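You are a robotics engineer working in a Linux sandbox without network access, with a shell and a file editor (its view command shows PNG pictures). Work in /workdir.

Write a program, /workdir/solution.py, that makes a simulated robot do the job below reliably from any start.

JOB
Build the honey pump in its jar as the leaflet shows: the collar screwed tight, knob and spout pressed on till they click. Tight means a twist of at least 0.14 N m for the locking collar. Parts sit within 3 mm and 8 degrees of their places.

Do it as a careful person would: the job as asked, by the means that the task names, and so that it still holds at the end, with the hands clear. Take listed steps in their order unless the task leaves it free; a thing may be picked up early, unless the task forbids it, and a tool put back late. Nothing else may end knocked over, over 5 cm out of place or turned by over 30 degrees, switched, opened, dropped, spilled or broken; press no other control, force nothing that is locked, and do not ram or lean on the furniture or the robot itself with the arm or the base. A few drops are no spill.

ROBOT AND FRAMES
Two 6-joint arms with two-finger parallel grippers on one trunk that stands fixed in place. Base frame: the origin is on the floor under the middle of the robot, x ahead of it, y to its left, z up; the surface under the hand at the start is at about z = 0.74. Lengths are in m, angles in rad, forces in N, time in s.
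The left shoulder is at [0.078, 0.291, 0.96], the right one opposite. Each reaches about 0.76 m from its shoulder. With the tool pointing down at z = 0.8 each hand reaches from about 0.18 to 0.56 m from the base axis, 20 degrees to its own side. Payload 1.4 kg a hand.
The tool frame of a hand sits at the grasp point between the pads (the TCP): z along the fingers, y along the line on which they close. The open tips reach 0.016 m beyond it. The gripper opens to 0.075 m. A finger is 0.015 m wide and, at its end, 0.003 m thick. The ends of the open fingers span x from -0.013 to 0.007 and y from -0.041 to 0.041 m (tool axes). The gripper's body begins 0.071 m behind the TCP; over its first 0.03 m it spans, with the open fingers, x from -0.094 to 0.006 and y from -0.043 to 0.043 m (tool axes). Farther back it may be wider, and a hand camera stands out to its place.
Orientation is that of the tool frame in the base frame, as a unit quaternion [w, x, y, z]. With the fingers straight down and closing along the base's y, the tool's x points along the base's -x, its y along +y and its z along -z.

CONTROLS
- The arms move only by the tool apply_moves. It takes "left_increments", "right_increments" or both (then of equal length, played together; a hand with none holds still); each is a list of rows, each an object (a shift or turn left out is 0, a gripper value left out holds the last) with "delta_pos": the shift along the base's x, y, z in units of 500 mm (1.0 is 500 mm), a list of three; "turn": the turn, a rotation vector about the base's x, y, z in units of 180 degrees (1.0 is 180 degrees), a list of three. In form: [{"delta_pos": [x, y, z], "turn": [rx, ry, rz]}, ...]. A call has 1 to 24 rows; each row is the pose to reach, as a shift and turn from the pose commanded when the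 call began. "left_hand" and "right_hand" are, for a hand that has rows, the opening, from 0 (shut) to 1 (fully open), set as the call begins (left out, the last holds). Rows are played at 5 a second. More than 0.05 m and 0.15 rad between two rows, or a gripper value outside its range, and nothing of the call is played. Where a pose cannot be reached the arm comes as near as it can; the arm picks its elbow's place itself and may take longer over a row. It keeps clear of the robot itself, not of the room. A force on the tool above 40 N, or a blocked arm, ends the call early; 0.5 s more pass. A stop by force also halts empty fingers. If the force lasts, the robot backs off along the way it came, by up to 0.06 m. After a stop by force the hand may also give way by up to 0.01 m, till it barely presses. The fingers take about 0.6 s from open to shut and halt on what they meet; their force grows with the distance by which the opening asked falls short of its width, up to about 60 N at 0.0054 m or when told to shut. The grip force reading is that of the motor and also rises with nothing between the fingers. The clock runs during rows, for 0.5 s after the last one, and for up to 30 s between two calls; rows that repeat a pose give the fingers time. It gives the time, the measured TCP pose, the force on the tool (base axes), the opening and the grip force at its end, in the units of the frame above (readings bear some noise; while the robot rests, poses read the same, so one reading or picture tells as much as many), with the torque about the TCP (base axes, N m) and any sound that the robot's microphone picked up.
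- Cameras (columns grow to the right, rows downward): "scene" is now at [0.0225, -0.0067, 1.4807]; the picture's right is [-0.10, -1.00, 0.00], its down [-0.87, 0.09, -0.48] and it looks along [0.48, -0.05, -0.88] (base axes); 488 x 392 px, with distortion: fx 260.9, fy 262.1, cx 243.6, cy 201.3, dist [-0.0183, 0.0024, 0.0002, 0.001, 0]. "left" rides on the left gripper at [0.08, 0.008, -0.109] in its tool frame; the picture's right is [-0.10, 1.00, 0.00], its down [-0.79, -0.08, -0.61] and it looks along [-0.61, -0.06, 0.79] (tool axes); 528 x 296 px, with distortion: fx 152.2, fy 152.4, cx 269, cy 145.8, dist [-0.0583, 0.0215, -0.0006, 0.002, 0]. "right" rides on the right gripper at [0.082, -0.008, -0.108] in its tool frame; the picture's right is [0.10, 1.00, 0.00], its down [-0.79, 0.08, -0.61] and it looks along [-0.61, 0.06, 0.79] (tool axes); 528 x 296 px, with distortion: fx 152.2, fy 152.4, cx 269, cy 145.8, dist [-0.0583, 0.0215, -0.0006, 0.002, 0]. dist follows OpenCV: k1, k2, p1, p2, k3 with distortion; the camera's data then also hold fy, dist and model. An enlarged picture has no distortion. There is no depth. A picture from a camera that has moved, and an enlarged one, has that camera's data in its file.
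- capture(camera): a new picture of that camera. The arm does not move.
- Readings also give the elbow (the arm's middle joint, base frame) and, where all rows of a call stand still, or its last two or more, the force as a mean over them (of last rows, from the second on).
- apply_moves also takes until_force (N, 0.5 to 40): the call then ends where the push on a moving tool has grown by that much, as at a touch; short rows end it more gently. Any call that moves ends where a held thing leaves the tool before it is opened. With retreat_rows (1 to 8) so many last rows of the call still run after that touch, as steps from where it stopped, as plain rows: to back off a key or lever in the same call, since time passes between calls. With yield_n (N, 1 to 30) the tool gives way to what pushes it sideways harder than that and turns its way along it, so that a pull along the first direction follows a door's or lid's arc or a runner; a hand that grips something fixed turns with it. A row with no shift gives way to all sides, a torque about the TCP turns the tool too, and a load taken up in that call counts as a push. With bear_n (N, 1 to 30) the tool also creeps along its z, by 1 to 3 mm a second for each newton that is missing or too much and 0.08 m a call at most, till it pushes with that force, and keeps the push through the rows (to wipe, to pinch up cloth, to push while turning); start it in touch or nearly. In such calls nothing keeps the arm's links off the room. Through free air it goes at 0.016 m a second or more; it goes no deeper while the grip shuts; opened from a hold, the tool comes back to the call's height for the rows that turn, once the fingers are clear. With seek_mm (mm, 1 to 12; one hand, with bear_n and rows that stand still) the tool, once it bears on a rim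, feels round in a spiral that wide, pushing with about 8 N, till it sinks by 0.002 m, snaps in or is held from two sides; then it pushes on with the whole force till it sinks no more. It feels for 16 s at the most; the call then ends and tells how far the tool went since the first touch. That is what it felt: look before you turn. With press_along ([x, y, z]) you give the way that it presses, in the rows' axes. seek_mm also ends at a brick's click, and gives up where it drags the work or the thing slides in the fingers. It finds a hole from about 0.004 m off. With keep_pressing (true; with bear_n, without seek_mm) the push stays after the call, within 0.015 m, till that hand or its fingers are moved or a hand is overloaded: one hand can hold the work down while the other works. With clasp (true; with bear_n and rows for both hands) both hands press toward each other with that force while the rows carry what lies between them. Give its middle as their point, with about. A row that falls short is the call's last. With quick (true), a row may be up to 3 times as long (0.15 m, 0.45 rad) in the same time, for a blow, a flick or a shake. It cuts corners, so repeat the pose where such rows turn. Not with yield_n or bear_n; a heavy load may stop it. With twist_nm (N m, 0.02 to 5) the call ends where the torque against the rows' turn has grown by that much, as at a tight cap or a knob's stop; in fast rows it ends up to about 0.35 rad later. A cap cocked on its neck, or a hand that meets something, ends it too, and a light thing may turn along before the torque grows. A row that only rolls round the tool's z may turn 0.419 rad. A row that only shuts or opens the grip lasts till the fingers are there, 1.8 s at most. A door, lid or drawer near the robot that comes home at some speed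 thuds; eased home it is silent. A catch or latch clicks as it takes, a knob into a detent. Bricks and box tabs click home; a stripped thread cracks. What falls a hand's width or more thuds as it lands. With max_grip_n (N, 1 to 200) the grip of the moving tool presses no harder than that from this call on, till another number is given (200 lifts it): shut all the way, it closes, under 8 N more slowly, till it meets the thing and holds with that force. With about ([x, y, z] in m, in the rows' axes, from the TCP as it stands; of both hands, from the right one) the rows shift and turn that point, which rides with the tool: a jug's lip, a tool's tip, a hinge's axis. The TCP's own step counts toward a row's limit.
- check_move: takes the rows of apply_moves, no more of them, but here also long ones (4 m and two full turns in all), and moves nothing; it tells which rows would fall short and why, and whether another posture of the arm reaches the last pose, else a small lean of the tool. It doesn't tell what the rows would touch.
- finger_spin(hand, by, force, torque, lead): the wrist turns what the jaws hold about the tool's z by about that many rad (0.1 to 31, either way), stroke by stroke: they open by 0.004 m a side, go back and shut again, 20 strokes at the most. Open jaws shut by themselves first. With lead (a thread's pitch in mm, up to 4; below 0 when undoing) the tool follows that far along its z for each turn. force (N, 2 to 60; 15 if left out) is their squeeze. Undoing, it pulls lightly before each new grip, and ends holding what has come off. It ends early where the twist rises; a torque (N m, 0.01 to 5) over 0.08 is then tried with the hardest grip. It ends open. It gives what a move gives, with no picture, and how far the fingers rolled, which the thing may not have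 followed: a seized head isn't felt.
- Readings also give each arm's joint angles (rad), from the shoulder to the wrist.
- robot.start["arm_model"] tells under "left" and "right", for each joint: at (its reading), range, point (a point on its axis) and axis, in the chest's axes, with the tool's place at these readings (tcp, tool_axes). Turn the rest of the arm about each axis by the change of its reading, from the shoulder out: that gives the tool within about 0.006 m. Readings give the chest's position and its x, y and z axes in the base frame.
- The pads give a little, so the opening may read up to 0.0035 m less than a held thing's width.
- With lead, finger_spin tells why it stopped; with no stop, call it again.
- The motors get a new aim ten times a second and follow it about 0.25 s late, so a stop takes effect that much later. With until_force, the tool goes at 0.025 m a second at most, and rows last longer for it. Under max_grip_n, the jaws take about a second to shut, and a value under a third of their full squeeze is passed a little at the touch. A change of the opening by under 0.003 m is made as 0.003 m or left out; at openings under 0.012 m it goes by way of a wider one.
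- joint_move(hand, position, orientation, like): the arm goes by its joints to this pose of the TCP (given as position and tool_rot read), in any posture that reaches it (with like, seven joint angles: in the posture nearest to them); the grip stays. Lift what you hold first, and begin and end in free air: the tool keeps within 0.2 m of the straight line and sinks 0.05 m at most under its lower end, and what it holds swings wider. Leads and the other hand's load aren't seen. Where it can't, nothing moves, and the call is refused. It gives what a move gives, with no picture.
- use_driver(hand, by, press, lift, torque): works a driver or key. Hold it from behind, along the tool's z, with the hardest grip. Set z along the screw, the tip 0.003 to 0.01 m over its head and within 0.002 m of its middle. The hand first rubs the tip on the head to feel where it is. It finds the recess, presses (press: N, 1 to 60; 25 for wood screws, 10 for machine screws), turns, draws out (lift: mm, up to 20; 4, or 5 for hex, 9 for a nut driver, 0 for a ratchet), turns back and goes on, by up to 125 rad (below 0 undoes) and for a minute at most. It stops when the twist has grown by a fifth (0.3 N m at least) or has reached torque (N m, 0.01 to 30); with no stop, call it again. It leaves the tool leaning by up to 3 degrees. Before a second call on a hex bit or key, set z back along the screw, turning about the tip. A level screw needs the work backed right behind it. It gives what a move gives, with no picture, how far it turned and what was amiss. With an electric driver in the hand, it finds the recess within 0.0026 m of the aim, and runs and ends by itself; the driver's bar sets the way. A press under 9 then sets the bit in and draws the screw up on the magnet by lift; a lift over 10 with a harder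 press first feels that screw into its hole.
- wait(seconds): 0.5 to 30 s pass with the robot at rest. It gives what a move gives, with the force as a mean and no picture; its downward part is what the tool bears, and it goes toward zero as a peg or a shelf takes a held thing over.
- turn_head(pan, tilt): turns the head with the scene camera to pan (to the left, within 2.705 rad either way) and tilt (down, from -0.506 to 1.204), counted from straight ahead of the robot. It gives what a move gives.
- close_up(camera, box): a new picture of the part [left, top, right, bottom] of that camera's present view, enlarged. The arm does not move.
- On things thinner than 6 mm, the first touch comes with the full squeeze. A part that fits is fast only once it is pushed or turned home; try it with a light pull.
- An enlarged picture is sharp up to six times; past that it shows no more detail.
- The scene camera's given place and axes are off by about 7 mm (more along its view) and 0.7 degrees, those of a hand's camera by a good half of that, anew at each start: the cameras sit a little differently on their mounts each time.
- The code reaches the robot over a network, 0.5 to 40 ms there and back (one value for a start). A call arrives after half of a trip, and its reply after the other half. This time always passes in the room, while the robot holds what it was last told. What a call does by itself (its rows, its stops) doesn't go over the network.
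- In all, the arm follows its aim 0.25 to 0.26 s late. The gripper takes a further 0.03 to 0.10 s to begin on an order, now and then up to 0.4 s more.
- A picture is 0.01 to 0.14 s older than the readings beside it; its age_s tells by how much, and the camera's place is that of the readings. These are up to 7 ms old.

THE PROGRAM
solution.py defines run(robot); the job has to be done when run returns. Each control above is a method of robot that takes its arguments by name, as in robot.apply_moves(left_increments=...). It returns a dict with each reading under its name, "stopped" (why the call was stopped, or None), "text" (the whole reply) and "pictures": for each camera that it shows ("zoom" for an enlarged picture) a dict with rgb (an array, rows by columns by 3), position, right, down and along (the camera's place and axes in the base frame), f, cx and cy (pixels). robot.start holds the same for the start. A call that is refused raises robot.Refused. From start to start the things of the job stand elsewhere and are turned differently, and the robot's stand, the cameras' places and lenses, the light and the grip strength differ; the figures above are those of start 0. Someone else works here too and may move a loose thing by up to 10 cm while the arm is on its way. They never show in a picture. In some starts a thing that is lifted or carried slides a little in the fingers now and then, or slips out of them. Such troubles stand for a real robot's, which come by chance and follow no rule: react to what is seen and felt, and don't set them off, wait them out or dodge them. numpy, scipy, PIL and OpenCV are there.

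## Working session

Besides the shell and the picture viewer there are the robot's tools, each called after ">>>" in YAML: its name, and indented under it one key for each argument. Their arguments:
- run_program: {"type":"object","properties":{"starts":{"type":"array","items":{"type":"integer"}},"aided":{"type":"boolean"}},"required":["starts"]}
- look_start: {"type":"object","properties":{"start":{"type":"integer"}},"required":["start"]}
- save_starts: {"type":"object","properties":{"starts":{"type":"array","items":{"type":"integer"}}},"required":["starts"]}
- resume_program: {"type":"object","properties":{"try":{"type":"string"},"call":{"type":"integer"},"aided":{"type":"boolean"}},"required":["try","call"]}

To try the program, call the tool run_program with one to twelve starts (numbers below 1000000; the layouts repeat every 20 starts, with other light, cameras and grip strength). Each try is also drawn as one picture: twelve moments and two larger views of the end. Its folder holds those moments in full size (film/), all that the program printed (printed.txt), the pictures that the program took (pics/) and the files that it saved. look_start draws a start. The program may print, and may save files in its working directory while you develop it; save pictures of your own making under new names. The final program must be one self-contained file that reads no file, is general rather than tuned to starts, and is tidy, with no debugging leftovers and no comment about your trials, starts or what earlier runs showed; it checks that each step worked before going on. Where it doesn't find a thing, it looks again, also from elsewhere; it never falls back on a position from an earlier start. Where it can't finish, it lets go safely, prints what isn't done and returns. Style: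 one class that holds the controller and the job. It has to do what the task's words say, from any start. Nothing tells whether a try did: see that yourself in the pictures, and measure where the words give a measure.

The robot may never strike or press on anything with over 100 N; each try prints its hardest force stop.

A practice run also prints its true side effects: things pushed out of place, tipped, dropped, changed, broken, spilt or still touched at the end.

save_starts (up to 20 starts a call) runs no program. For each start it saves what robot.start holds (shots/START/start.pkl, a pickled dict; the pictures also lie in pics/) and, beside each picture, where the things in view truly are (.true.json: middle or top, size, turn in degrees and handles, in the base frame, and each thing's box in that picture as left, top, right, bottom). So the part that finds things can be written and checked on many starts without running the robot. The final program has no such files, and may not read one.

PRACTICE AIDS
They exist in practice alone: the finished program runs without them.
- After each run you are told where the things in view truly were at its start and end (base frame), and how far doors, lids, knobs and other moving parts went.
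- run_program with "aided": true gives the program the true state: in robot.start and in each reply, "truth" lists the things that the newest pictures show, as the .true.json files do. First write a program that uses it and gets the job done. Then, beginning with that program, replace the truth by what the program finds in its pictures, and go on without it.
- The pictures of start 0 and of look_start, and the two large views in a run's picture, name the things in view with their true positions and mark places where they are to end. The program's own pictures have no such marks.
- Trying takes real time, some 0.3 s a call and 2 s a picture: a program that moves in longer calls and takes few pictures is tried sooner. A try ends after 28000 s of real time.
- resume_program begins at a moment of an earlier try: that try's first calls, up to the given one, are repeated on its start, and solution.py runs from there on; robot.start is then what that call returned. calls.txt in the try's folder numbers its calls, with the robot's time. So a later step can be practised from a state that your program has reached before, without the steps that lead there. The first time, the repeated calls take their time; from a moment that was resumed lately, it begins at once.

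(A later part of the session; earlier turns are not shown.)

```bash
cd /workdir; cat src/e_arm.py src/f_grips.py src/g_control.py
```

```text
# ---------------------------------------------------------------- the arms

SIDES = {"left": 1, "right": -1}
JOINT_AXES = np.array([Z, Y, Y, Y, Z, X])
JOINT_SEATS = pose(MM * np.array([(0, 0, 0), (20, 0, 0), (0, 0, 264), (245, 0, 60), (74, 0, 0), (0, 0, 0)]))
JOINT_SEATS[2] = JOINT_SEATS[2] @ spin(Y, -np.pi / 2)
TOOL_SEAT = pose((0.1663, 0, -0.044), rot(Y * np.pi / 2))
JOINT_LOW = np.array([-2.0, -1.5, 0.45, -1.51, -1.51, -2.04])
JOINT_HIGH = np.array([2.0, 2.0, 2.9, 1.51, 1.51, 2.04])
LINK_MASSES = (1, (0, 0, 0.13), 1.4), (2, (0.13, 0, 0.05), 1.0), (3, (0.06, 0, 0.02), 0.45), (5, (0.057, 0, 0), 1.0)
STIFFNESS = np.array([80, 80, 80, 12, 12, 12])
FRICTION_LAG = np.array([4, 15, 11, 10, 8, 6]) * 1e-3
SAG = np.array([0, -2, -3, 1, 0, 0]) * 1e-3
BACKLASH = 0.002
FULL_OPENING = 0.075
TRUNK = shape(solid(grid((-60, 162), (-412, 412), (835, 895))), solid(drum([(30, 890), (30, 1500)], (-35, 0))))

# What the readings don't tell of an arm, in rows of six: the place of its foot, the seat of its tool,
# and for each joint its zero, its give under load, its backlash and what is left over.
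FLAW_MEAN = np.array([[0] * 6] * 3 + [[0, 0, 0, 0.007, 0.007, 0], [BACKLASH] * 6, [0] * 6]).ravel()
FLAW_SPREAD = np.array([[0.02, 0.02, 0.008, 0.015, 0.015, 0.03], [0.001] * 3 + [0.007] * 3, [0.028] * 6,
                        [1e-4, 0.001, 0.001, 0.004, 0.006, 0.001], [0.0007] * 6,
                        [0.001, 0.001, 0.001, 0.002, 0.002, 0.002]]).ravel()


def links(angles):
    """The frames of the six joints and of the tool, from the arm's foot."""
    frames = [np.eye(4)]
    for k in range(6):
        frames.append(frames[-1] @ JOINT_SEATS[k] @ spin(JOINT_AXES[k], angles[..., k]))
    return np.stack(frames[1:] + [frames[-1] @ TOOL_SEAT], -3)


def tool_at(angles):
    return links(angles)[..., 6, :, :]


def joint_angles(tools):
    """The joint angles that bring the tool to these poses; out of reach, the elbow is left straight."""
    wrist = carry(tools, (-0.044, 0, -0.1663))
    heading = np.arctan2(wrist[..., 1], wrist[..., 0])
    axes = rot(np.multiply.outer(-heading, Z)) @ tools[..., :3, :3]
    pitch = (np.arctan2(-axes[..., 2, 2], axes[..., 0, 2]) + np.pi / 2) % (2 * np.pi) - np.pi / 2
    yaw = np.arcsin(np.clip(axes[..., 1, 2], -1, 1))
    roll = np.arctan2(np.sin(pitch) * axes[..., 0, 1] + np.cos(pitch) * axes[..., 2, 1],
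                      (axes[..., 1, 1] + 1e-12) / np.maximum(np.cos(yaw), 1e-6))
    out = length(wrist[..., :2]) - 0.02 - 0.074 * np.cos(pitch)
    up = wrist[..., 2] + 0.074 * np.sin(pitch)
    upper, fore = 0.264, np.hypot(0.245, 0.06)
    bend = np.arccos(np.clip((out ** 2 + up ** 2 - upper ** 2 - fore ** 2) / (2 * upper * fore), -1, 1))
    shoulder = np.arctan2(out, up) - np.arctan2(fore * np.sin(bend), upper + fore * np.cos(bend))
    elbow = bend + np.arctan2(0.06, 0.245)
    return np.stack([heading, shoulder, elbow, pitch - shoulder - elbow + np.pi / 2, yaw, roll], -1)


def leeway(angles):
    """How far the nearest joint is from the end of its range."""
    return np.minimum(angles - JOINT_LOW, JOINT_HIGH - angles).min(-1)


def levers(frames, point):
    """How a point moves with each joint."""
    axes = np.einsum("kij,kj->ki", frames[:6, :3, :3], JOINT_AXES)
    return np.cross(axes, point - frames[:6, :3, 3])


def torques(angles, force):
    """What a force on the tool does to each joint."""
    frames = links(angles)
    return levers(frames, frames[6, :3, 3]) @ force


def burden(arm):
    return arm.part.weight if arm.part else 0.0


def joint_errors(arm, angles, flaws):
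    frames = links(angles)
    load = torques(angles, -burden(arm) * Z)
    for k, at, mass in LINK_MASSES:
        load -= 9.81 * mass * levers(frames, carry(frames[k], at))[:, 2] * (np.arange(6) <= k)
    flank = np.clip(arm.flank + load / 0.04, -1, 1)
    return np.einsum("...kj,kj->...j", flaws[..., 2:, :], [np.ones(6), load, flank, np.ones(6)])


def true_links(arm, angles, flaws=None):
    """Where the links truly are, in the kit's frame, when the motors read these angles."""
    flaws = arm.flaws if flaws is None else flaws
    flaws = flaws.reshape(flaws.shape[:-1] + (6, 6))
    errors = joint_errors(arm, angles if angles.ndim == 1 else angles[len(angles) // 2], flaws)
    frames = twisted(arm.foot, flaws[..., :1, :]) @ links(angles + errors)
    frames[..., 6, :, :] = twisted(frames[..., 6, :, :], flaws[..., 1, :])
    return frames


def motor_angles(arm, tools):
    """The readings at which the tool truly has these poses; exact for one, near enough for a stack."""
    flaws = arm.flaws.reshape(6, 6)
    true = joint_angles(inverse(twisted(arm.foot, flaws[0])) @ tools @ inverse(twisted(np.eye(4), flaws[1])))
    angles = true - joint_errors(arm, arm.angles, flaws)
    for _ in range(2 * (tools.ndim == 2)):
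        angles = true - joint_errors(arm, angles, flaws)
    return angles


def tool_doubt(arm):
    """The tool's pose as reckoned, its slopes against the arm's flaws, and its covariance."""
    tools = true_links(arm, arm.angles, arm.flaws + 1e-5 * np.eye(37, 36, -1))[:, 6]
    slopes = twist(tools[0], tools[1:]).T / 1e-5
    return tools[0], slopes, slopes @ arm.doubt @ slopes.T


def learn_flaws(arm, seen, information):
    """A Kalman update of the arm's flaws from a fit that placed the tool."""
    reckoned, slopes, doubt = tool_doubt(arm)
    gain = arm.doubt @ slopes.T @ np.linalg.inv(doubt)
    arm.flaws = arm.flaws + gain @ twist(reckoned, seen)
    arm.doubt = arm.doubt - gain @ (doubt - np.linalg.inv(np.linalg.inv(doubt) + information)) @ gain.T


def note_travel(arm, angles):
    """Takes in a new reading: backlash changes sides, and what was only locally true fades."""
    travel, arm.angles = angles - arm.angles, angles
    arm.flank = np.clip(arm.flank - travel / BACKLASH, -1, 1)
    kept = np.r_[np.ones(30), np.exp(-np.abs(travel) / 0.2 - 0.02)]
    arm.flaws = arm.flaws * kept
    arm.doubt = arm.doubt * np.outer(kept, kept) + np.diag((1 - kept ** 2) * FLAW_SPREAD ** 2)


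def row_aims(start, end, pace):
    """Joint aims from one to another, no farther apart than a row may be."""
    tools = tool_at(np.linspace(start, end, 9))
    hops = twist(tools[:-1], tools[1:])
    count = 8 * max(length(hops[:, :3]).max() / 0.04, length(hops[:, 3:]).max() / 0.13, np.abs(end - start).max() / 1.2)
    return list(np.linspace(start, end, 2 + int(count / pace))[1:])


def tool_pose(position, heading, tilt, roll=0.0):
    """A tool that leans from straight down toward a heading."""
    return pose(position) @ spin(Z, heading) @ spin(Y, np.pi - np.asarray(tilt)) @ spin(Z, roll)


# A finger, level by level from its tip: z, x of the near and of the far edge, and thickness.
FINGER = np.array([(16, 5.4, -3, 3), (8, 6.2, -12.3, 3.9), (-14, 8.3, -26.7, 6.4), (-26, 9.4, -34.5, 10),
                   (-40, 10.8, -43.6, 14.4), (-56, 12.3, -56, 19), (-71, 12.3, -80, 20)])


def finger_shape(side):
    levels = [[(x, side * y, z) for y in (0, thick) for x in (near, far)] for z, near, far, thick in FINGER]
    inner_near, inner_far, outer_near, _ = np.swapaxes(levels, 0, 1)
    lines = inner_near[:6], inner_far[:5], outer_near[:6], [outer_near[0], inner_near[0], inner_far[0]]
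    return shape(*[edge(line, 0, 1.5) for line in lines], *[solid(a + b) for a, b in zip(levels, levels[1:])])


def finger_beads(side):
    rows = []
    for z, count in (14.2, 2), (9, 3), (2, 4), (-6, 4), (-14, 4), (-24, 4), (-36, 4), (-50, 4), (-62, 5):
        near, far, thick = (np.interp(-z, -FINGER[:, 0], column) for column in FINGER.T[1:])
        across = np.linspace(near - thick / 2, far + thick / 2, count)
        rows.append(beads(grid(across, [side * thick / 2], [z]), thick / 2))
    return np.vstack(rows)


FINGER_SHAPES = {side: finger_shape(side) for side in (-1, 1)}
FINGER_BEADS = {side: finger_beads(side) for side in (-1, 1)}
PALM = shape(solid(grid((-92, 12), (-46, 46), (-84, -58))), solid(grid((-100, -70), (-16, 16), (-116, -84))),
             solid(drum([(31, -84), (31, -175)], (-44, 0))), solid(grid((-20, 80), (-12, 12), (-128, -112))),
             solid(grid((70, 104), (-22, 22), (-136, -104))))
PALM_BEADS = np.vstack([beads(grid((-1, -22, -43, -64, -84), (-36, -12, 12, 36), [-71]), 13),
                        beads(grid([-44], [0], (-108, -140, -170)), 33), beads([(-86, 0, -100)], 20),
                        beads(grid((0, 22, 44, 66), [0], [-120]), 10), beads(grid([87], (-6, 6), [-119]), 18)])
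LIMBS = {1: ([(0, 0, 0), (0, 0, 264)], 42), 2: ([(0, 0, 0), (50, 0, 58), (245, 0, 60)], 38),
         3: ([(74, 0, -30), (74, 0, 100)], 42)}
LIMB_SHAPES = {k: shape(*pipe(path, radius).solids) for k, (path, radius) in LIMBS.items()}
LIMB_BEADS = {k: edge(path, radius, 45)[:, (0, 1, 2, 6)] for k, (path, radius) in LIMBS.items()}


# ---------------------------------------------------------------- the parts and the ways to hold them

SPARE = 14 * MM
RELEASE = 8 * MM
APPROACH = 45 * MM
HOVER = 24 * MM
DETOUR = 4.0
GAZES = unit([(0, 0, -1), (0.3, -1, -1), (0.3, 1, -1), (1, 0, -1)])


def hand_room(tools, openings, things):
    """The least gap between a hand and things; the palm has to keep farther off than the fingers."""
    gaps = [clearance(tools @ pose(np.multiply.outer(side * openings / 2, Y)), FINGER_BEADS[side], things)
            for side in (-1, 1)]
    return np.min(gaps + [clearance(tools, PALM_BEADS, things) - 3 * MM], 0)


def grips(points, axes, width, depths=(4, 8, 12), cost=0.0):
    """Tool poses in a part's frame that close along the axes on the points (mm), with widths and costs."""
    seats = pose(np.array(points)[:, None] * MM, swing(Y, np.array(axes, float))).reshape(-1, 1, 1, 4, 4)
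    tools = seats @ spin(Y, steps(0, 352, 7.5) * DEG)[:, None] @ pose(grid([2], [0], -np.array(depths)) * MM)
    costs = np.resize(cost + (np.array(depths) / 15) ** 2, tools.size // 16)
    return tools.reshape(-1, 4, 4), np.full(len(costs), width * MM), costs


def kit_part(name, ups, tries, *ways, tint="plain", force=60, weight=0.0, turns=True, flips=False):
    """A part of the pump. Ups are its directions that may point up as it lies; it may be alike when turned or flipped."""
    form = SHAPES[name.split()[-1]]
    symmetries = spin(Z, steps(0, 345, 15) * DEG if turns else [0.0])
    if flips:
        symmetries = np.vstack([symmetries, pose(2 * form.middle, rot(np.pi * X)) @ symmetries])
    tools, widths, costs = map(np.concatenate, zip(*ways))
    alone = [thing(name, form)]
    free = hand_room(tools, widths + 3 * MM, alone) > 1 * MM
    for back in 0, APPROACH / 3:
        free &= hand_room(tools @ pose(-back * Z), widths + SPARE, alone) > 2 * MM
    points = np.vstack([form.corners, form.edges[form.edges[:, 6] == 0, :3]])
    return Record(name=name, shape=form, ups=unit(ups), tries=tries, tint=tint, force=force, weight=weight,
                  round=turns,
                  symmetries=symmetries, grips=Record(tools=tools[free], widths=widths[free], costs=costs[free]),
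                  beads=beads(points[thinned(len(points), 97)] / MM, 0), chain=(), views=[], done=False,
                  guesses=[pose(np.r_[tee, 14] * MM) for tee in TEES if "ball" in name])


def kit_parts():
    """The parts in the leaflet's order."""
    around, upright = hoop(1, 0, count=24)[1:], hoop(1, 0, count=12)[1:, ::-1]
    return [
        kit_part("body", [Z, X, -X], 40000, grips([(*BARREL, 100)], around, 31.6, (2, 8)),
                 grips([(*OUTLET, 90)], around, 24.5, (2, 8), 0.4), weight=3.8, turns=False),
        *[kit_part(name, [Z], 3000, grips([(0, 0, 0)], [Y], 16, (9, 11)), force=20)
          for name in ("first ball", "second ball")],
        kit_part("spring", [Z, -Z, X], 20000, grips(grid([0], [0], (13, 27.5, 42)), [Y], 22), force=15, flips=True),
        kit_part("plunger", [Z, Z, X - 0.09 * Z], 10000, grips(grid([0], [0], (58, 72)), [Y], 9.7)),
        kit_part("lid", [Z], 15000, grips(grid([38.2], (-12, 0, 12), [19]), [X, -X], 9.5),
                 grips(grid([38.2], [0], (17, 22)), [Y, -Y], 48.8, cost=0.3), turns=False),
        kit_part("collar", [Z, Z, -Z, X], 20000, grips(grid([0], [0], (14, 19)), [Y], 42.3)),
        kit_part("ring", [Z, -Z, X], 3000, grips([(0, 0, 5.5)], [Y], 23.6, (8, 11, 13.5)), tint="yellow", force=25,
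                 flips=True),
        kit_part("knob", [Z, -Z, X], 4000, grips(grid([0], [0], (6, 9)), [Y], 38, (8, 11, 13)), tint="red"),
        kit_part("spout", [(x, side, z) for x, z in ((0, -0.27), (0.15, 0.27)) for side in (-1, 1)], 60000,
                 grips([(0, 0, 7)], around, 25, (6, 11)),
                 grips([(-1, 0, 25), (-8, 0, 33)], [Y, -Y], 10.6, (6, 11)),
                 grips(grid((-28, -50), [0], [35.7]), upright, 10.6, (8, 12), 1.0), turns=False)]


# ---------------------------------------------------------------- the controller and the job

class HoneyPump:
    """Drives the robot through the leaflet. A step that can't be done raises RuntimeError."""

    def __init__(self, robot):
        self.robot = robot
        self.reply = robot.start
        self.arms = [self.make_arm(name, side) for name, side in SIDES.items()]
        self.scene = Record(name="scene", lens=robot.start["pictures"]["scene"], chain=None)
        self.fixtures = []
        self.parts = kit_parts()
        self.kit = Record(**{part.name.replace(" ", "_"): part for part in self.parts})
        self.chance = np.random.default_rng(0)

    def make_arm(self, name, side):
        lens, shoulder = self.reply["pictures"][name], pose((0.06, 0.3 * side, 0.96))
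        told = self.told_tool(name)
        arm = Record(name=name, side=side, lens=lens, shoulder=shoulder, foot=shoulder, flaws=FLAW_MEAN,
                     doubt=np.diag(FLAW_SPREAD ** 2), flank=np.zeros(6), way=np.ones(6), trim=SAG, part=None,
                     angles=joint_angles(inverse(shoulder) @ told), width=FULL_OPENING, placed=False,
                     mount=node(inverse(told) @ told_camera(lens), 4 * MM, 0.1 * DEG))
        arm.rest = joint_angles(tool_pose((0.19, 0.2 * side, 0.07), 0.8 * side, 0.15))
        self.renew(arm)
        return arm

    # ---- readings

    def told_tool(self, name):
        turn = Rotation.from_quat(np.roll(self.reply[name + "_tool_rot"], -1))
        return pose(self.reply[name + "_position"], turn.as_matrix())

    def take(self, reply):
        self.reply = reply
        for arm in self.arms:
            angles = joint_angles(inverse(arm.shoulder) @ self.told_tool(arm.name))
            moved = length(tool_at(angles)[:3, 3] - tool_at(arm.angles)[:3, 3]) > 0.15 * MM
            width, arm.width = arm.width, reply[arm.name + "_width"]
            if moved or abs(width - arm.width) > 0.15 * MM or np.abs(angles - arm.angles).max() > 0.004:
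                note_travel(arm, angles)
                self.renew(arm)

    def renew(self, arm):
        """Gives the arm new nodes for where it is now; earlier views keep the ones that they saw."""
        tool, _, doubt = tool_doubt(arm)
        arm.tool = node(tool)
        arm.tool.weight = np.linalg.inv(doubt)
        arm.chain = arm.tool, arm.mount
        frames = true_links(arm, arm.angles)
        arm.things = [thing(arm.name + " finger", FINGER_SHAPES[side], arm.tool, node(pose(side * arm.width / 2 * Y)))
                      for side in (-1, 1)]
        arm.things += [thing("palm", PALM, arm.tool)]
        arm.things += [thing("limb", form, node(frames[k])) for k, form in LIMB_SHAPES.items()]

    def other(self, arm):
        return self.arms[arm is self.arms[0]]

    def standing(self, *left_out):
        """The fixtures, and the parts that are known to lie or sit somewhere."""
        return self.fixtures + [thing(part.name, part.shape, *part.chain) for part in self.parts
                                if len(part.chain) == 1 and not any(part is item for item in left_out)]

    def carried(self, arm):
        return arm.things + [thing(part.name, part.shape, arm.tool, part.chain[1]) for part in [arm.part] if part]

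    def things(self):
        return self.standing() + self.carried(self.arms[0]) + self.carried(self.arms[1])

    # ---- moving

    def send(self, arm, aims, **options):
        """Plays joint aims as rows; tells whether all of them were played."""
        for first in range(0, len(aims), 24):
            start, tools = tool_at(arm.aim), tool_at(np.array(aims[first:first + 24]))
            rows = [{"delta_pos": ((tool - start)[:3, 3] / 0.5).tolist(),
                     "turn": (rotvec(tool[:3, :3] @ start[:3, :3].T) / np.pi).tolist()} for tool in tools]
            self.take(self.robot.apply_moves(**{arm.name + "_increments": rows}, **options))
            arm.aim = aims[first:first + 24][-1]
            if self.reply["stopped"] or "out of reach" in self.reply["text"]:
                self.jump(arm, arm.angles)
                return False
        return True

    def jump(self, arm, angles):
        """A move by absolute pose, after which the robot's aim is known again."""
        angles = np.clip(angles, JOINT_LOW, JOINT_HIGH)
        tool, side = arm.shoulder @ tool_at(angles), arm.side
        turn = np.roll(Rotation.from_matrix(tool[:3, :3]).as_quat(), 1)
        like = [-side * angles[0], angles[1], 0.0, angles[2], angles[3], np.pi / 2 + side * angles[4], -side * angles[5]]
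        self.take(self.robot.joint_move(hand=arm.name, position=tool[:3, 3].tolist(), orientation=turn.tolist(),
                                        like=list(map(float, like))))
        arm.aim = arm.wanted = angles

    def drive(self, arm, route, pace=1.0, push=0.0, **options):
        """Follows joint angles, with each joint's aim led by what friction, the load and a push (N) hold back."""
        aims = [arm.aim]
        for there in route:
            way = np.where(np.abs(there - arm.wanted) > 1e-3, np.sign(there - arm.wanted), arm.way)
            lead = way * FRICTION_LAG + arm.trim + torques(there, burden(arm) * Z + push) / STIFFNESS
            if (way != arm.way).any():
                aims += row_aims(aims[-1], arm.wanted + lead, 1.0)
            aims += row_aims(aims[-1], there + lead, pace)
            arm.wanted, arm.way = there, way
        return self.send(arm, aims[1:], **options)

    def line(self, arm, tool):
        """Joint angles along the straight line from where the tool was sent last to a pose."""
        start = true_links(arm, arm.wanted)[6]
        count = 1 + int(length(twist(start, tool) * (1, 1, 1, 0.1, 0.1, 0.1)) / (10 * MM))
        return [motor_angles(arm, between(start, tool, k / count)) for k in range(1, count + 1)]

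    def glide(self, arm, tool, pace=0.25, **options):
        return self.drive(arm, self.line(arm, tool), pace, **options)

    def line_up(self, arm, tool, direction, within, point=(0, 0, 0)):
        """Brings a point of the tool to its place by short runs in a direction, since joints stick on small steps."""
        for run in range(8):
            miss = carry(arm.tool.pose, point) - carry(tool, point)
            if length(np.cross(miss, direction)) < within and length(miss) < 2 * MM + within:
                return
            goal, start = (motor_angles(arm, pose(-back * direction) @ tool) for back in (0, 8 * MM))
            if np.abs(goal - arm.wanted).max() < 0.002:
                arm.trim = np.clip(arm.trim + 0.6 * (goal - arm.angles), -0.03, 0.03)
            way = np.where(goal > start, 1, -1)
            self.drive(arm, [start - 0.6 * way * FRICTION_LAG, *np.linspace(start, goal, 4)[1:]], 0.6)

    def gaps(self, arm, postures, things):
        """The room that the arm and its load have in each of these postures."""
        frames = true_links(arm, postures)
        gaps = [clearance(frames[:, k], balls, things) for k, balls in LIMB_BEADS.items()]
        gaps.append(hand_room(frames[:, 6], arm.width, things))
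        if arm.part:
            gaps.append(clearance(frames[:, 6] @ arm.part.chain[1].pose, arm.part.beads, things))
        return np.min(gaps, 0)

    def find_route(self, arm, goal):
        """The shortest way through free air over a few postures of raised arm, or None."""
        things = self.standing() + self.carried(self.other(arm))
        ends = np.array([arm.angles, goal])
        lifts = [end + (0, -up, out, (up - out) * keep, 0, 0) for end in (*ends, ends.mean(0))
                 for up, out in ((0.12, 0), (0.3, 0), (0.3, -0.25), (0.5, 0.3), (0.7, 0.2)) for keep in (0, 1)]
        stops = np.clip(np.vstack([ends, arm.rest, lifts]), JOINT_LOW, JOINT_HIGH)
        stops[:2] = ends
        tips = tool_at(stops)[:, :3, 3]
        room = self.gaps(arm, ends, things) - 1.5 * MM
        costs = length((stops[:, None] - stops) * (1, 1, 0.7, 0.4, 0.3, 0.2)) + 0.1
        checked = {}
        while True:
            total, before = dijkstra(costs, indices=0, return_predecessors=True)
            if not np.isfinite(total[1]):
                return None
            order = [1]
            while order[0]:
                order.insert(0, before[order[0]])
            for a, b in zip(order, order[1:]):
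                if (a, b) not in checked:
                    postures = np.linspace(stops[a], stops[b], 3 + int(costs[a, b] / 0.025))
                    from_ends = length(tool_at(postures)[:, None, :3, 3] - tips[:2])
                    needed = np.minimum((room + 0.15 * from_ends).min(1), 22 * MM)
                    checked[a, b] = (self.gaps(arm, postures, things) > needed).all()
                if not checked[a, b]:
                    costs[a, b] = np.inf
                    break
            else:
                return stops[order[1:]]

    def travel(self, arm, goal):
        """Takes the arm to joint angles through free air; the other arm makes way if it has to."""
        route = self.find_route(arm, goal)
        if route is None:
            self.park(self.other(arm))
            route = self.find_route(arm, goal)
        arm.trim = SAG
        if route is None or not self.drive(arm, route, 0.7 if arm.part else 1.0):
            raise RuntimeError(f"the {arm.name} arm did not get through")

    def park(self, arm):
        if np.abs(arm.angles - arm.rest).max() > 0.1:
            route = self.find_route(arm, arm.rest)
            if route is not None:
                self.drive(arm, route)

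    def set_fingers(self, arm, opening, force=200):
        opening = float(np.clip(opening / FULL_OPENING, 0, 1))
        self.drive(arm, [arm.wanted], max_grip_n=force, **{arm.name + "_hand": opening})
```

```bash
cd /workdir; cat src/h_look.py src/i_survey.py src/j_plan.py src/k_handle.py src/l_job.py
```

```text
    # ---- looking

    def snap(self, camera, around=None, radius=0.0):
        """A picture of a camera: the whole of it, or the enlarged surroundings of a point."""
        if around is None:
            picture = self.robot.capture(camera=camera.name)["pictures"][camera.name]
        else:
            box = zoom_box(camera.lens, carry(inverse(placed(camera.chain)), around), radius)
            picture = self.robot.close_up(camera=camera.name, box=box)["pictures"]["zoom"]
        view = make_view(picture)
        view.camera, view.chain, view.things = camera, camera.chain or view.chain, self.things()
        return view

    def find_kit(self):
        """Finds the board and the jar with the scene camera, and sets everything in their frame."""
        for arm in self.arms:
            self.jump(arm, arm.rest)
        for gaze in None, (0.0, 0.95), (0.6, 0.95), (-0.6, 0.95):
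            if gaze and "head pan, tilt" in self.reply:
                self.take(self.robot.turn_head(pan=gaze[0], tilt=gaze[1]))
            self.scene.chain = None
            view = self.snap(self.scene)
            for guess in board_guesses(view):
                self.set_kit(guess)
                camera = node(inverse(guess) @ view.told, 30 * MM, 2 * DEG)
                view.chain, view.things, self.scene.chain = (camera,), self.things(), (camera,)
                motions = pose(grid(*[steps(-24, 24, 4) * MM] * 2, [0])) @ spin(Z, steps(-3, 3, 1) * DEG)[:, None]
                lock_on([view], camera, inverse(camera.pose) @ motions.reshape(-1, 4, 4) @ camera.pose, 10 * MM)
                views = self.scene_views()
                fit(views, [camera], np.array([5, 3, 2, 1, 0, 0]) * MM, LANDMARKS)
                if kit_agreement(views) > 0.4:
                    yaw = rot(rotvec(view.told[:3, :3] @ camera.pose[:3, :3].T) * Z)
                    self.set_kit(pose(view.told[:3, 3] - yaw @ camera.pose[:3, 3], yaw))
                    self.scene.chain = node(camera.pose, 0.5 * MM, 0.05 * DEG),
                    return
        raise RuntimeError("the board with the jar was not found")

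    def set_kit(self, kit):
        self.fixtures = [thing(name, form, node(np.eye(4))) for name, form in
                         (("board", BOARD), ("stands", STANDS), ("jar", JAR), ("table", TABLE), ("room", KEEP_OUT))]
        self.fixtures.append(thing("trunk", TRUNK, node(inverse(kit))))
        for arm in self.arms:
            arm.foot = inverse(kit) @ arm.shoulder
            self.renew(arm)

    def scene_views(self):
        return [self.snap(self.scene, (x, y, 0.02), 0.16) for x, y in grid((-0.11, 0.08), (-0.16, 0.16))]

    def place_hand(self, arm, view):
        """Places a hand by a whole picture of its camera; the first time, also the camera on the hand."""
        if not arm.placed:
            shifts = pose(grid(*[steps(-10, 10, 1) * MM] * 3))
            tool, fingers = arm.tool.pose, [arm.name + " finger"]
            views = [view, self.snap(arm, carry(tool, -0.012 * Z), 0.035)]
            scores = sum(try_motions(each, tool @ shifts @ inverse(tool), 2.0, fingers) for each in views)
            arm.mount.pose = inverse(shifts[scores.argmax()]) @ arm.mount.prior
            fit(views, [arm.mount], np.array([2, 1, 0.5, 0]) * MM, fingers)
            turns = pose(rotation=rot(grid(*[steps(-12, 12, 1) * DEG] * 2, steps(-7.5, 7.5, 2.5) * DEG)))
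            motions = pose(np.outer((-0.015, 0, 0.015), Z))[:, None] @ turns
            eye = pose(arm.mount.pose[:3, 3])
            arm.placed = lock_on([view], arm.tool, eye @ motions.reshape(-1, 4, 4) @ inverse(eye), 10 * MM) > 0.35
            if not arm.placed:
                raise RuntimeError(f"the {arm.name} camera did not make out the kit")
        doubt = np.sqrt(np.diag(np.linalg.inv(arm.tool.weight)))
        slack = np.clip(2 * length(doubt[:3]) + 0.4 * length(doubt[3:]), 2 * MM, 10 * MM)
        return fit([view], [arm.tool], slack * np.array([1, 0.6, 0.3, 0]), LANDMARKS)

    def look(self, arm, around, radius):
        """A whole and an enlarged picture of a hand's camera, with the hand placed by them."""
        views = [self.snap(arm)]
        self.place_hand(arm, views[0])
        views.append(self.snap(arm, around, radius))
        self.learn(arm, fit(views, [arm.tool], (1.5 * MM, 0.7 * MM, 0), LANDMARKS))
        return views

    def learn(self, arm, information):
        floor = np.diag(np.repeat([0.25 * MM, 0.06 * DEG], 3) ** 2)
        learn_flaws(arm, arm.tool.pose, np.linalg.inv(np.linalg.inv(information + np.eye(6)) + floor))
        arm.tool.prior, arm.tool.weight = arm.tool.pose, np.linalg.inv(tool_doubt(arm)[2])

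    def go_to_watch(self, arm, target, distances, worth, screens=()):
        """Aims a hand's camera at a target from the free place whose line of sight is worth most."""
        heading, slope, distance, roll = grid(steps(-165, 180, 15) * DEG, steps(0, 70, 10) * DEG, distances,
                                              steps(-90, 90, 30) * DEG).T
        sights = tool_pose(target, heading, slope, roll) @ pose(-np.outer(distance, Z))
        tools = sights @ spin(Y, 15 * DEG) @ pose(-arm.mount.pose[:3, 3])
        postures = motor_angles(arm, tools)
        scores = worth(sights) - 1.5 * distance - 0.03 * length(postures - arm.angles)
        usable = np.flatnonzero((leeway(postures) > 0.05) & (tools[:, 2, 3] > 0.12) & np.isfinite(scores))
        things = self.standing() + self.carried(self.other(arm))
        screens = [*screens, *self.other(arm).things]
        for batch in np.array_split(usable[np.argsort(-scores[usable])], 1 + len(usable) // 40):
            batch = batch[~hidden(np.asarray(target), sights[batch, :3, 3], screens, start=10 * MM)]
            for k in batch[self.gaps(arm, postures[batch], things) > 26 * MM] if len(batch) else ():
                route = self.find_route(arm, postures[k])
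                if route is not None:
                    return self.drive(arm, route)
        return False

    # ---- finding the parts

    def look_over(self, gaze):
        """Views of the whole board from the scene camera, and from both hands along a line of sight."""
        for arm in self.arms:
            self.park(arm)
        views = self.scene_views()
        for arm in self.arms:
            for x in -0.11, 0.08:
                around = np.array([x, 0.11 * arm.side, 0.02])
                if self.go_to_watch(arm, around, (0.34, 0.39, 0.45),
                                    lambda sights: sights[:, :3, 2] @ gaze + 0.5 * np.abs(sights[:, 1, 1] * gaze[2])):
                    views += self.look(arm, around, 0.135)[1:]
            self.park(arm)
        return views

    def survey(self, gaze, views):
        """Adds views of the board to these, and places every loose part that they show."""
        views = views + self.look_over(gaze)
        loose = [part for part in self.parts if not part.done and len(part.chain) < 2]
        for part in loose:
            part.guesses = [placed(part.chain)] if part.chain else part.guesses
            part.chain, views = (), showing(views, part)
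        order = "knob ring lid body collar spout plunger spring ball".split()
        for afresh in False, True:
            for part in sorted(loose, key=lambda part: order.index(part.name.split()[-1])):
                if not part.chain and (afresh or part.guesses):
                    found = [clues(view) for view in views]
                    frames = [*part.guesses, *(likely_poses(part, found, self.chance) if afresh else ())]
                    part.score, link = best_fit(part, frames, found)
                    if part.score > (0.1 if afresh else 0.18):
                        part.chain, views = (link,), showing(views, part, link)
        for part in loose:
            part.views = views
        return views

    def confirm(self, arm, part, afresh=False):
        """Refines a loose part's place by a hand's camera; one that isn't there is forgotten."""
        middle = carry(placed(part.chain), part.shape.middle)
        views = showing(part.views + self.look(arm, middle, part.shape.reach + 30 * MM)[1:], part)
        found, link = [clues(view) for view in views], node(placed(part.chain), 3 * MM, 5 * DEG)
        if afresh:
            near = SEARCH_AREA[length((SEARCH_AREA - middle)[:, :2]) < 20 * MM]
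            link = best_fit(part, [link.pose, *likely_poses(part, found, self.chance, near)], found)[1] or link
        fit_part(part, link, showing(views, part, link), (3 * MM, 2 * MM, 1 * MM, 0.5 * MM, 0))
        part.score = support(part, link.pose, found[-1])
        part.chain, part.views = (link,), views
        if part.score < 0.08:
            part.chain, part.views, part.guesses = (), views[-1:], []
        return bool(part.chain)

    def inspect(self, part):
        """Has a close look at a loose part, from a side from which it has not been seen yet."""
        middle = carry(placed(part.chain), part.shape.middle)
        seen = unit([middle - placed(view.chain)[:3, 3] for view in part.views])

        def worth(sights):
            return np.minimum(angle_between(sights[:, None, :3, 2], seen).min(1), 0.6)
        for arm in sorted(self.arms, key=lambda arm: length(arm.foot[:3, 3] - middle)):
            if not arm.part and self.go_to_watch(arm, middle, (0.26, 0.32, 0.4), worth, self.standing(part)):
                return self.confirm(arm, part, afresh=True)
        return True

    def locate(self, part):
        views = []
        for gaze in GAZES:
            if part.chain and self.inspect(part):
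                return
            views = self.survey(gaze, views + part.views[-1:] * (len(part.views) == 1))
        if not part.chain or not self.inspect(part):
            raise RuntimeError(f"the {part.name} was not found")

    # ---- planning

    def hold_costs(self, arm, frames, grips, things, lift=40 * MM, spare=SPARE):
        """What it costs an arm to be at a part in each of these poses by each grip; infinite where it can't."""
        tools = frames[..., None, :, :] @ grips.tools
        costs = np.where(tools[..., 2, 2] < 0.2, 0.0, np.inf)
        openings = np.broadcast_to(grips.widths + spare, costs.shape)

        def reach(tools, _):
            return 25 * (leeway(motor_angles(arm, tools)) - 0.04)

        def room(tools, openings):
            return hand_room(tools, openings, things) / MM - 0.5

        def comfort(tools, _):
            postures = motor_angles(arm, tools)
            frames = true_links(arm, postures)
            free = np.min([clearance(frames[:, k], balls, things) for k, balls in LIMB_BEADS.items()], 0) > 12 * MM
            return free / (0.01 + (postures + 0.25 * arm.side * np.eye(6)[0]) ** 2 @ (0.5, 0.1, 0, 0, 0.15, 0.1))
        stages = (0, 0), (lift, 0), (0, APPROACH), (lift / 2, 0)
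        for test, (up, back) in [*itertools.product((reach, room), stages), (comfort, (0, 0))]:
            live = np.isfinite(costs)
            if live.any():
                margin = test(pose(up * Z) @ tools[live] @ pose(-back * Z), openings[live])
                costs[live] += np.where(margin > 0, 1 / (np.abs(margin) + 0.1), np.inf)
        return costs

    def gate_pose(self, gate):
        """The pose of a part as it begins to pass a gate."""
        upright = placed(self.kit.body.chain)[:3, :3] if self.kit.body.done else np.eye(3)
        heading = rot(rotvec(upright) * Z)
        return pose(carry(placed(gate.host.chain), gate.point) - gate.height * Z, heading)

    def seat_costs(self, arm, part, grips):
        """What it costs to put a part on its seat: for each depth to let go at, each turn of it and each grip."""
        gates, depths = part.seat.gates, part.seat.depths
        frames = pose(-np.outer(depths, Z))[:, None] @ self.gate_pose(gates[-1]) @ part.symmetries
        lift = self.gate_pose(gates[0])[2, 3] + HOVER - frames[0, 0, 2, 3]
        costs = self.hold_costs(arm, frames, grips, self.standing(part), lift, RELEASE)
        return costs + 0.5 * np.arange(len(depths))[:, None, None]

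    def free_spots(self, part):
        """Poses in which a part can be set down on the board, at a few of the roomiest places."""
        flat = lay_flat(part, pose(rotation=swing(part.ups[:1 if part.ups[0, 2] > 0.9 else 2], Z)) @ pose(-part.shape.middle))
        flat[:, 2, 3] -= headroom(part.shape, pose(0.5 * Z) @ flat)[0] - 0.5
        turns = spin(Z, steps(0, 0 if part.round else 340, 20) * DEG)[:, None] @ flat
        places = grid(steps(-145, 85, 15), steps(-240, 240, 15), [0]) * MM
        frames = pose(places)[:, None] @ turns.reshape(-1, 4, 4)
        others = [item for item in self.standing(part) if item.name not in ("board", "table", "room", "trunk")]
        points = np.vstack([carry(placed(item.chain), item.shape.edges[::9, :3]) for item in others])
        hull = [thing("", shape(solid(part.shape.corners / MM)))]
        room = clearance(inverse(frames), beads(points / MM, 0), hull, 40 * MM)
        spots = []
        worth = np.minimum(room, 30 * MM).mean(1) - 0.03 * length(places - (-0.1, 0, 0))
        for _ in range(6):
            best = worth.argmax()
            spots.append(frames[best][room[best] > 12 * MM])
            worth[length(places - places[best]) < 80 * MM] = -1
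        return np.vstack(spots)

    def detours(self, part, direct):
        """Spots to set a part down at and take it anew; the cost of finishing from each, and by each grip."""
        spots, things = self.free_spots(part), self.standing(part)
        holds = np.array([self.hold_costs(arm, spots[:, None] @ part.symmetries, part.grips, things).min(1)
                          for arm in self.arms])
        by_grip = direct
        for _ in range(3):
            by_spot = (holds + by_grip[:, None]).min((0, 2)) + DETOUR
            by_grip = np.minimum(direct, (holds + by_spot[:, None]).min(1, initial=np.inf) + part.grips.costs)
        return spots, by_spot, by_grip

    def direct_costs(self, part):
        return np.array([self.seat_costs(arm, part, part.grips).min((0, 1)) for arm in self.arms]) + part.grips.costs

    def plan_pick(self, part):
        """The arm, the tool's pose in the part's frame and the width with which a loose part is best taken."""
        frames, things = placed(part.chain) @ part.symmetries, self.standing(part)
        picks = np.array([self.hold_costs(arm, frames, part.grips, things) for arm in self.arms])
        direct = self.direct_costs(part)
        costs = picks + direct[:, None]
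        if costs.min() > 1.5 * DETOUR:
            costs = picks + self.detours(part, direct)[2][:, None]
        if not np.isfinite(costs.min()):
            raise RuntimeError(f"no hand can get at the {part.name}")
        side, turn, k = np.unravel_index(costs.argmin(), costs.shape)
        self.cost = costs.min(), picks[side, turn, k]
        return self.arms[side], part.symmetries[turn] @ part.grips.tools[k], part.grips.widths[k]

    # ---- handling

    def pick(self, part):
        """Takes a loose part and lifts it."""
        arm, grip, width = self.plan_pick(part)
        planned = placed(part.chain) @ grip
        self.set_fingers(arm, width + SPARE)
        self.travel(arm, motor_angles(arm, planned @ pose(-APPROACH * Z)))
        if not self.confirm(arm, part) or length(twist(planned, placed(part.chain) @ grip) * np.repeat([1, 0.04], 3)) > 8 * MM:
            raise RuntimeError(f"the {part.name} was not where it had been")
        tool = placed(part.chain) @ grip
        self.glide(arm, tool @ pose(-0.6 * APPROACH * Z))
        self.line_up(arm, tool @ pose(-0.6 * APPROACH * Z), tool[:3, 2], 2.5 * MM)
        self.glide(arm, tool)
        self.line_up(arm, tool, tool[:3, 2], 1.2 * MM)
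        self.set_fingers(arm, 0, part.force)
        if abs(arm.width + 1 * MM - width) > 4 * MM:
            self.back_off(arm, width + SPARE)
            raise RuntimeError(f"the fingers missed the {part.name}")
        slip = twist(tool, arm.tool.pose) * (1, 0, 1, 0, 1, 0)
        held = node(np.eye(4), 2 * MM, 3 * DEG)
        held.pose = held.prior = inverse(twisted(grip, slip))
        arm.part, arm.held_width, part.chain, part.views, part.guesses = part, arm.width, (arm.tool, held), [], []
        self.glide(arm, pose(40 * MM * Z) @ tool)

    def back_off(self, arm, opening):
        """Opens the fingers and draws the hand back along them."""
        self.set_fingers(arm, opening)
        self.glide(arm, arm.tool.pose @ pose(-APPROACH * Z))

    def let_go(self, arm):
        part, arm.part = arm.part, None
        part.chain = node(arm.tool.pose @ part.chain[1].pose, 3 * MM, 5 * DEG),
        self.back_off(arm, arm.width + RELEASE + 1 * MM)

    def held_pose(self, arm):
        return arm.tool.pose @ arm.part.chain[1].pose

    def measure(self, arm, around, radius, helpers=(), hosts=()):
        """Places the held part in the hand, and what it is to go on, by all cameras that can see them."""
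        part, held = arm.part, arm.part.chain[1]
        hands = [arm, *helpers]
        views = [view for hand in hands for view in self.look(hand, around, radius)]
        views.append(self.snap(self.scene, around, radius))
        zooms = views[1::2] + views[-1:]
        slips = grid(steps(-6, 6, 1.5), [0], steps(-6, 6, 1.5), [0], steps(-24, 24, 2), [0]) * np.repeat([MM, DEG], 3)
        pad = pose(8 * MM * Z)
        slips, doubt = pad @ twisted(np.eye(4), slips) @ inverse(pad), length(slips / np.repeat([8 * MM, 16 * DEG], 3))
        motions = arm.tool.pose @ slips @ inverse(arm.tool.pose)
        scores = sum(try_motions(view, motions, max(1.0, 0.7 * MM * view.size[1] / 2 / radius), [part.name])
                     for view in zooms)
        held.pose = held.prior = slips[(scores - 0.04 * doubt).argmax()] @ held.pose
        nodes = [held, self.scene.chain[0], *[hand.tool for hand in helpers]]
        nodes += [host.chain[0] for host in hosts if host.chain]
        names = [part.name, *LANDMARKS, *[host.name for host in hosts]]
        fit(views, nodes, np.array([1.5, 1, 0.6, 0.3, 0]) * MM, names)
        return zooms

    def attend(self, arm, point):
        """Sends the free hand to watch a point from across the line of sight of this arm's camera."""
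        helper, own = self.other(arm), unit(point - placed(arm.chain)[:3, 3])

        def worth(sights):
            return np.abs(np.cross(sights[:, :3, 2], own)[:, 2]) + 0.3 * sights[:, 2, 2]
        return [helper] * self.go_to_watch(helper, point, (0.24, 0.28, 0.33, 0.4), worth)

    def tool_over(self, arm, gate, turn, height):
        """The tool's pose with the held part so high over a gate."""
        return pose(height * Z) @ self.gate_pose(gate) @ turn @ inverse(arm.part.chain[1].pose)

    def offset(self, arm, gate, turn):
        """How far the held part is from entering a gate."""
        mouth = carry(placed(gate.host.chain), gate.point)
        return carry(arm.tool.pose @ inverse(self.tool_over(arm, gate, turn, 0)), mouth) - mouth

    def align(self, arm, gate, turn, helpers):
        """Brings the held part to just over a gate."""
        part = arm.part
        for _ in range(4):
            mouth = carry(placed(gate.host.chain), gate.point)
            middle = (mouth + carry(self.held_pose(arm), part.shape.middle)) / 2
            self.measure(arm, middle, 0.8 * part.shape.reach + 25 * MM, helpers, [gate.host])
            miss, tool = self.offset(arm, gate, turn), self.tool_over(arm, gate, turn, 5 * MM)
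            if length(miss[:2]) < 1.2 * gate.within and miss[2] < 9 * MM:
                return
            if miss[2] > 12 * MM:
                self.glide(arm, tool)
            point = carry(inverse(self.tool_over(arm, gate, turn, 0)), carry(placed(gate.host.chain), gate.point))
            self.line_up(arm, tool, -Z, gate.within, point)
            if gate.within > 1.2 * MM:
                return

    def put(self, arm, turn, depth):
        """Lowers the held part through the gates of its seat, watched by the other hand."""
        gates = arm.part.seat.gates
        self.travel(arm, motor_angles(arm, self.tool_over(arm, gates[0], turn, HOVER)))
        helpers = self.attend(arm, carry(placed(gates[0].host.chain), gates[0].point))
        for gate in gates:
            for _ in range(4):
                self.align(arm, gate, turn, helpers)
                below = min(depth, 9 * MM)
                self.glide(arm, self.tool_over(arm, gate, turn, -below), 0.06)
                if self.offset(arm, gate, turn)[2] < 5.5 * MM - below:
                    break
                self.glide(arm, self.tool_over(arm, gate, turn, 12 * MM))
            else:
                raise RuntimeError(f"the {arm.part.name} did not go in")
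        if depth > below:
            self.glide(arm, self.tool_over(arm, gate, turn, -depth), 0.15)
        return helpers

    def watch(self, part, hands, heights=(0,)):
        """Places a part that has been put in, which may be at several heights, by the cameras where they are."""
        link = node(placed(part.chain), 2 * MM, 3 * DEG)
        part.chain = link,
        around, radius = carry(link.pose, part.shape.middle), part.shape.reach + 25 * MM
        views = [self.look(hand, around, radius)[1] for hand in hands] + [self.snap(self.scene, around, radius)]
        shifts = pose(grid(*[steps(-3, 3, 1)] * 2, heights) * MM)
        scores = sum(try_motions(view, shifts, 1.5, [part.name]) for view in views)
        link.pose = link.prior = shifts[scores.argmax()] @ link.pose
        fit(views, [link], np.array([1.5, 1, 0.6, 0]) * MM, [part.name])
        return views

    # ---- the job

    def set_seats(self):
        kit, jar = self.kit, Record(name="jar", chain=())

        def gate(host, point, height, within):
            return Record(host=host, point=np.multiply(point, MM), height=height * MM, within=within * MM)

        def seat(*gates, depths):
            return Record(gates=gates, depths=np.multiply(depths, MM))
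        barrel, outlet, rod = (kit.body, (*BARREL, 112)), (kit.body, (*OUTLET, 103.7)), (kit.plunger, (0, 0, 85))
        kit.body.seat = seat(gate(jar, (0, 0, JAR_TOP), 0, 6), gate(jar, (0, 0, 18), 0, 1.5), depths=[16])
        kit.first_ball.seat = seat(gate(*barrel, -8, 1.5), depths=[4, 2, 0, -3, -6])
        kit.second_ball.seat = seat(gate(*outlet, -8, 1), depths=[4, 2, 0, -3, -6])
        kit.spring.seat = seat(gate(*barrel, 0, 0.6), depths=[30, 22, 15])
        kit.plunger.seat = seat(gate(*barrel, 0, 0.4), depths=[35, 25])
        kit.lid.seat = seat(gate(kit.body, (0, 0, 112), 0, 0.6), depths=[26, 20, 14])
        kit.collar.seat = seat(gate(*rod, 23, 1), gate(*barrel, 0, 0.6), depths=[10])
        kit.ring.seat = seat(gate(*rod, 0, 0.8), depths=[25, 18, 12])
        kit.knob.seat = seat(gate(*rod, 0, 0.6), depths=[12])
        kit.spout.seat = seat(gate(*outlet, -16, 0.8), depths=[16])

    def holding(self, arm):
        """The grip as it now is."""
        return Record(tools=inverse(arm.part.chain[1].pose)[None], widths=np.array([arm.width]))

    def holder(self, part):
        return next((arm for arm in self.arms if arm.part is part), None)

    def set_down(self, arm, spot):
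        """Sets the held part down in a pose on the board."""
        tool = spot @ inverse(arm.part.chain[1].pose)
        self.travel(arm, motor_angles(arm, pose(35 * MM * Z) @ tool))
        self.glide(arm, pose(-1 * MM * Z) @ tool)
        self.let_go(arm)

    def bring(self, part):
        """Gets a part into a hand that can put it on its seat; gives the arm, the part's turn and its depth."""
        for regrips in range(5):
            if not self.holder(part):
                self.locate(part)
                self.pick(part)
            arm = self.holder(part)
            self.measure(arm, carry(self.held_pose(arm), part.shape.middle), part.shape.reach + 25 * MM)
            costs = self.seat_costs(arm, part, self.holding(arm))[..., 0]
            if costs.min() > (1.5 + regrips) * DETOUR:
                spots, by_spot, _ = self.detours(part, self.direct_costs(part))
                frames = spots[:, None] @ part.symmetries
                ways = self.hold_costs(arm, frames, self.holding(arm), self.standing(part))[..., 0] + by_spot[:, None]
                if ways.min() < costs.min():
                    self.set_down(arm, frames[np.unravel_index(ways.argmin(), ways.shape)])
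                    continue
            if np.isfinite(costs.min()):
                depth, turn = np.unravel_index(costs.argmin(), costs.shape)
                return arm, part.symmetries[turn], part.seat.depths[depth]
        raise RuntimeError(f"no grip was found with which the {part.name} goes in")
```

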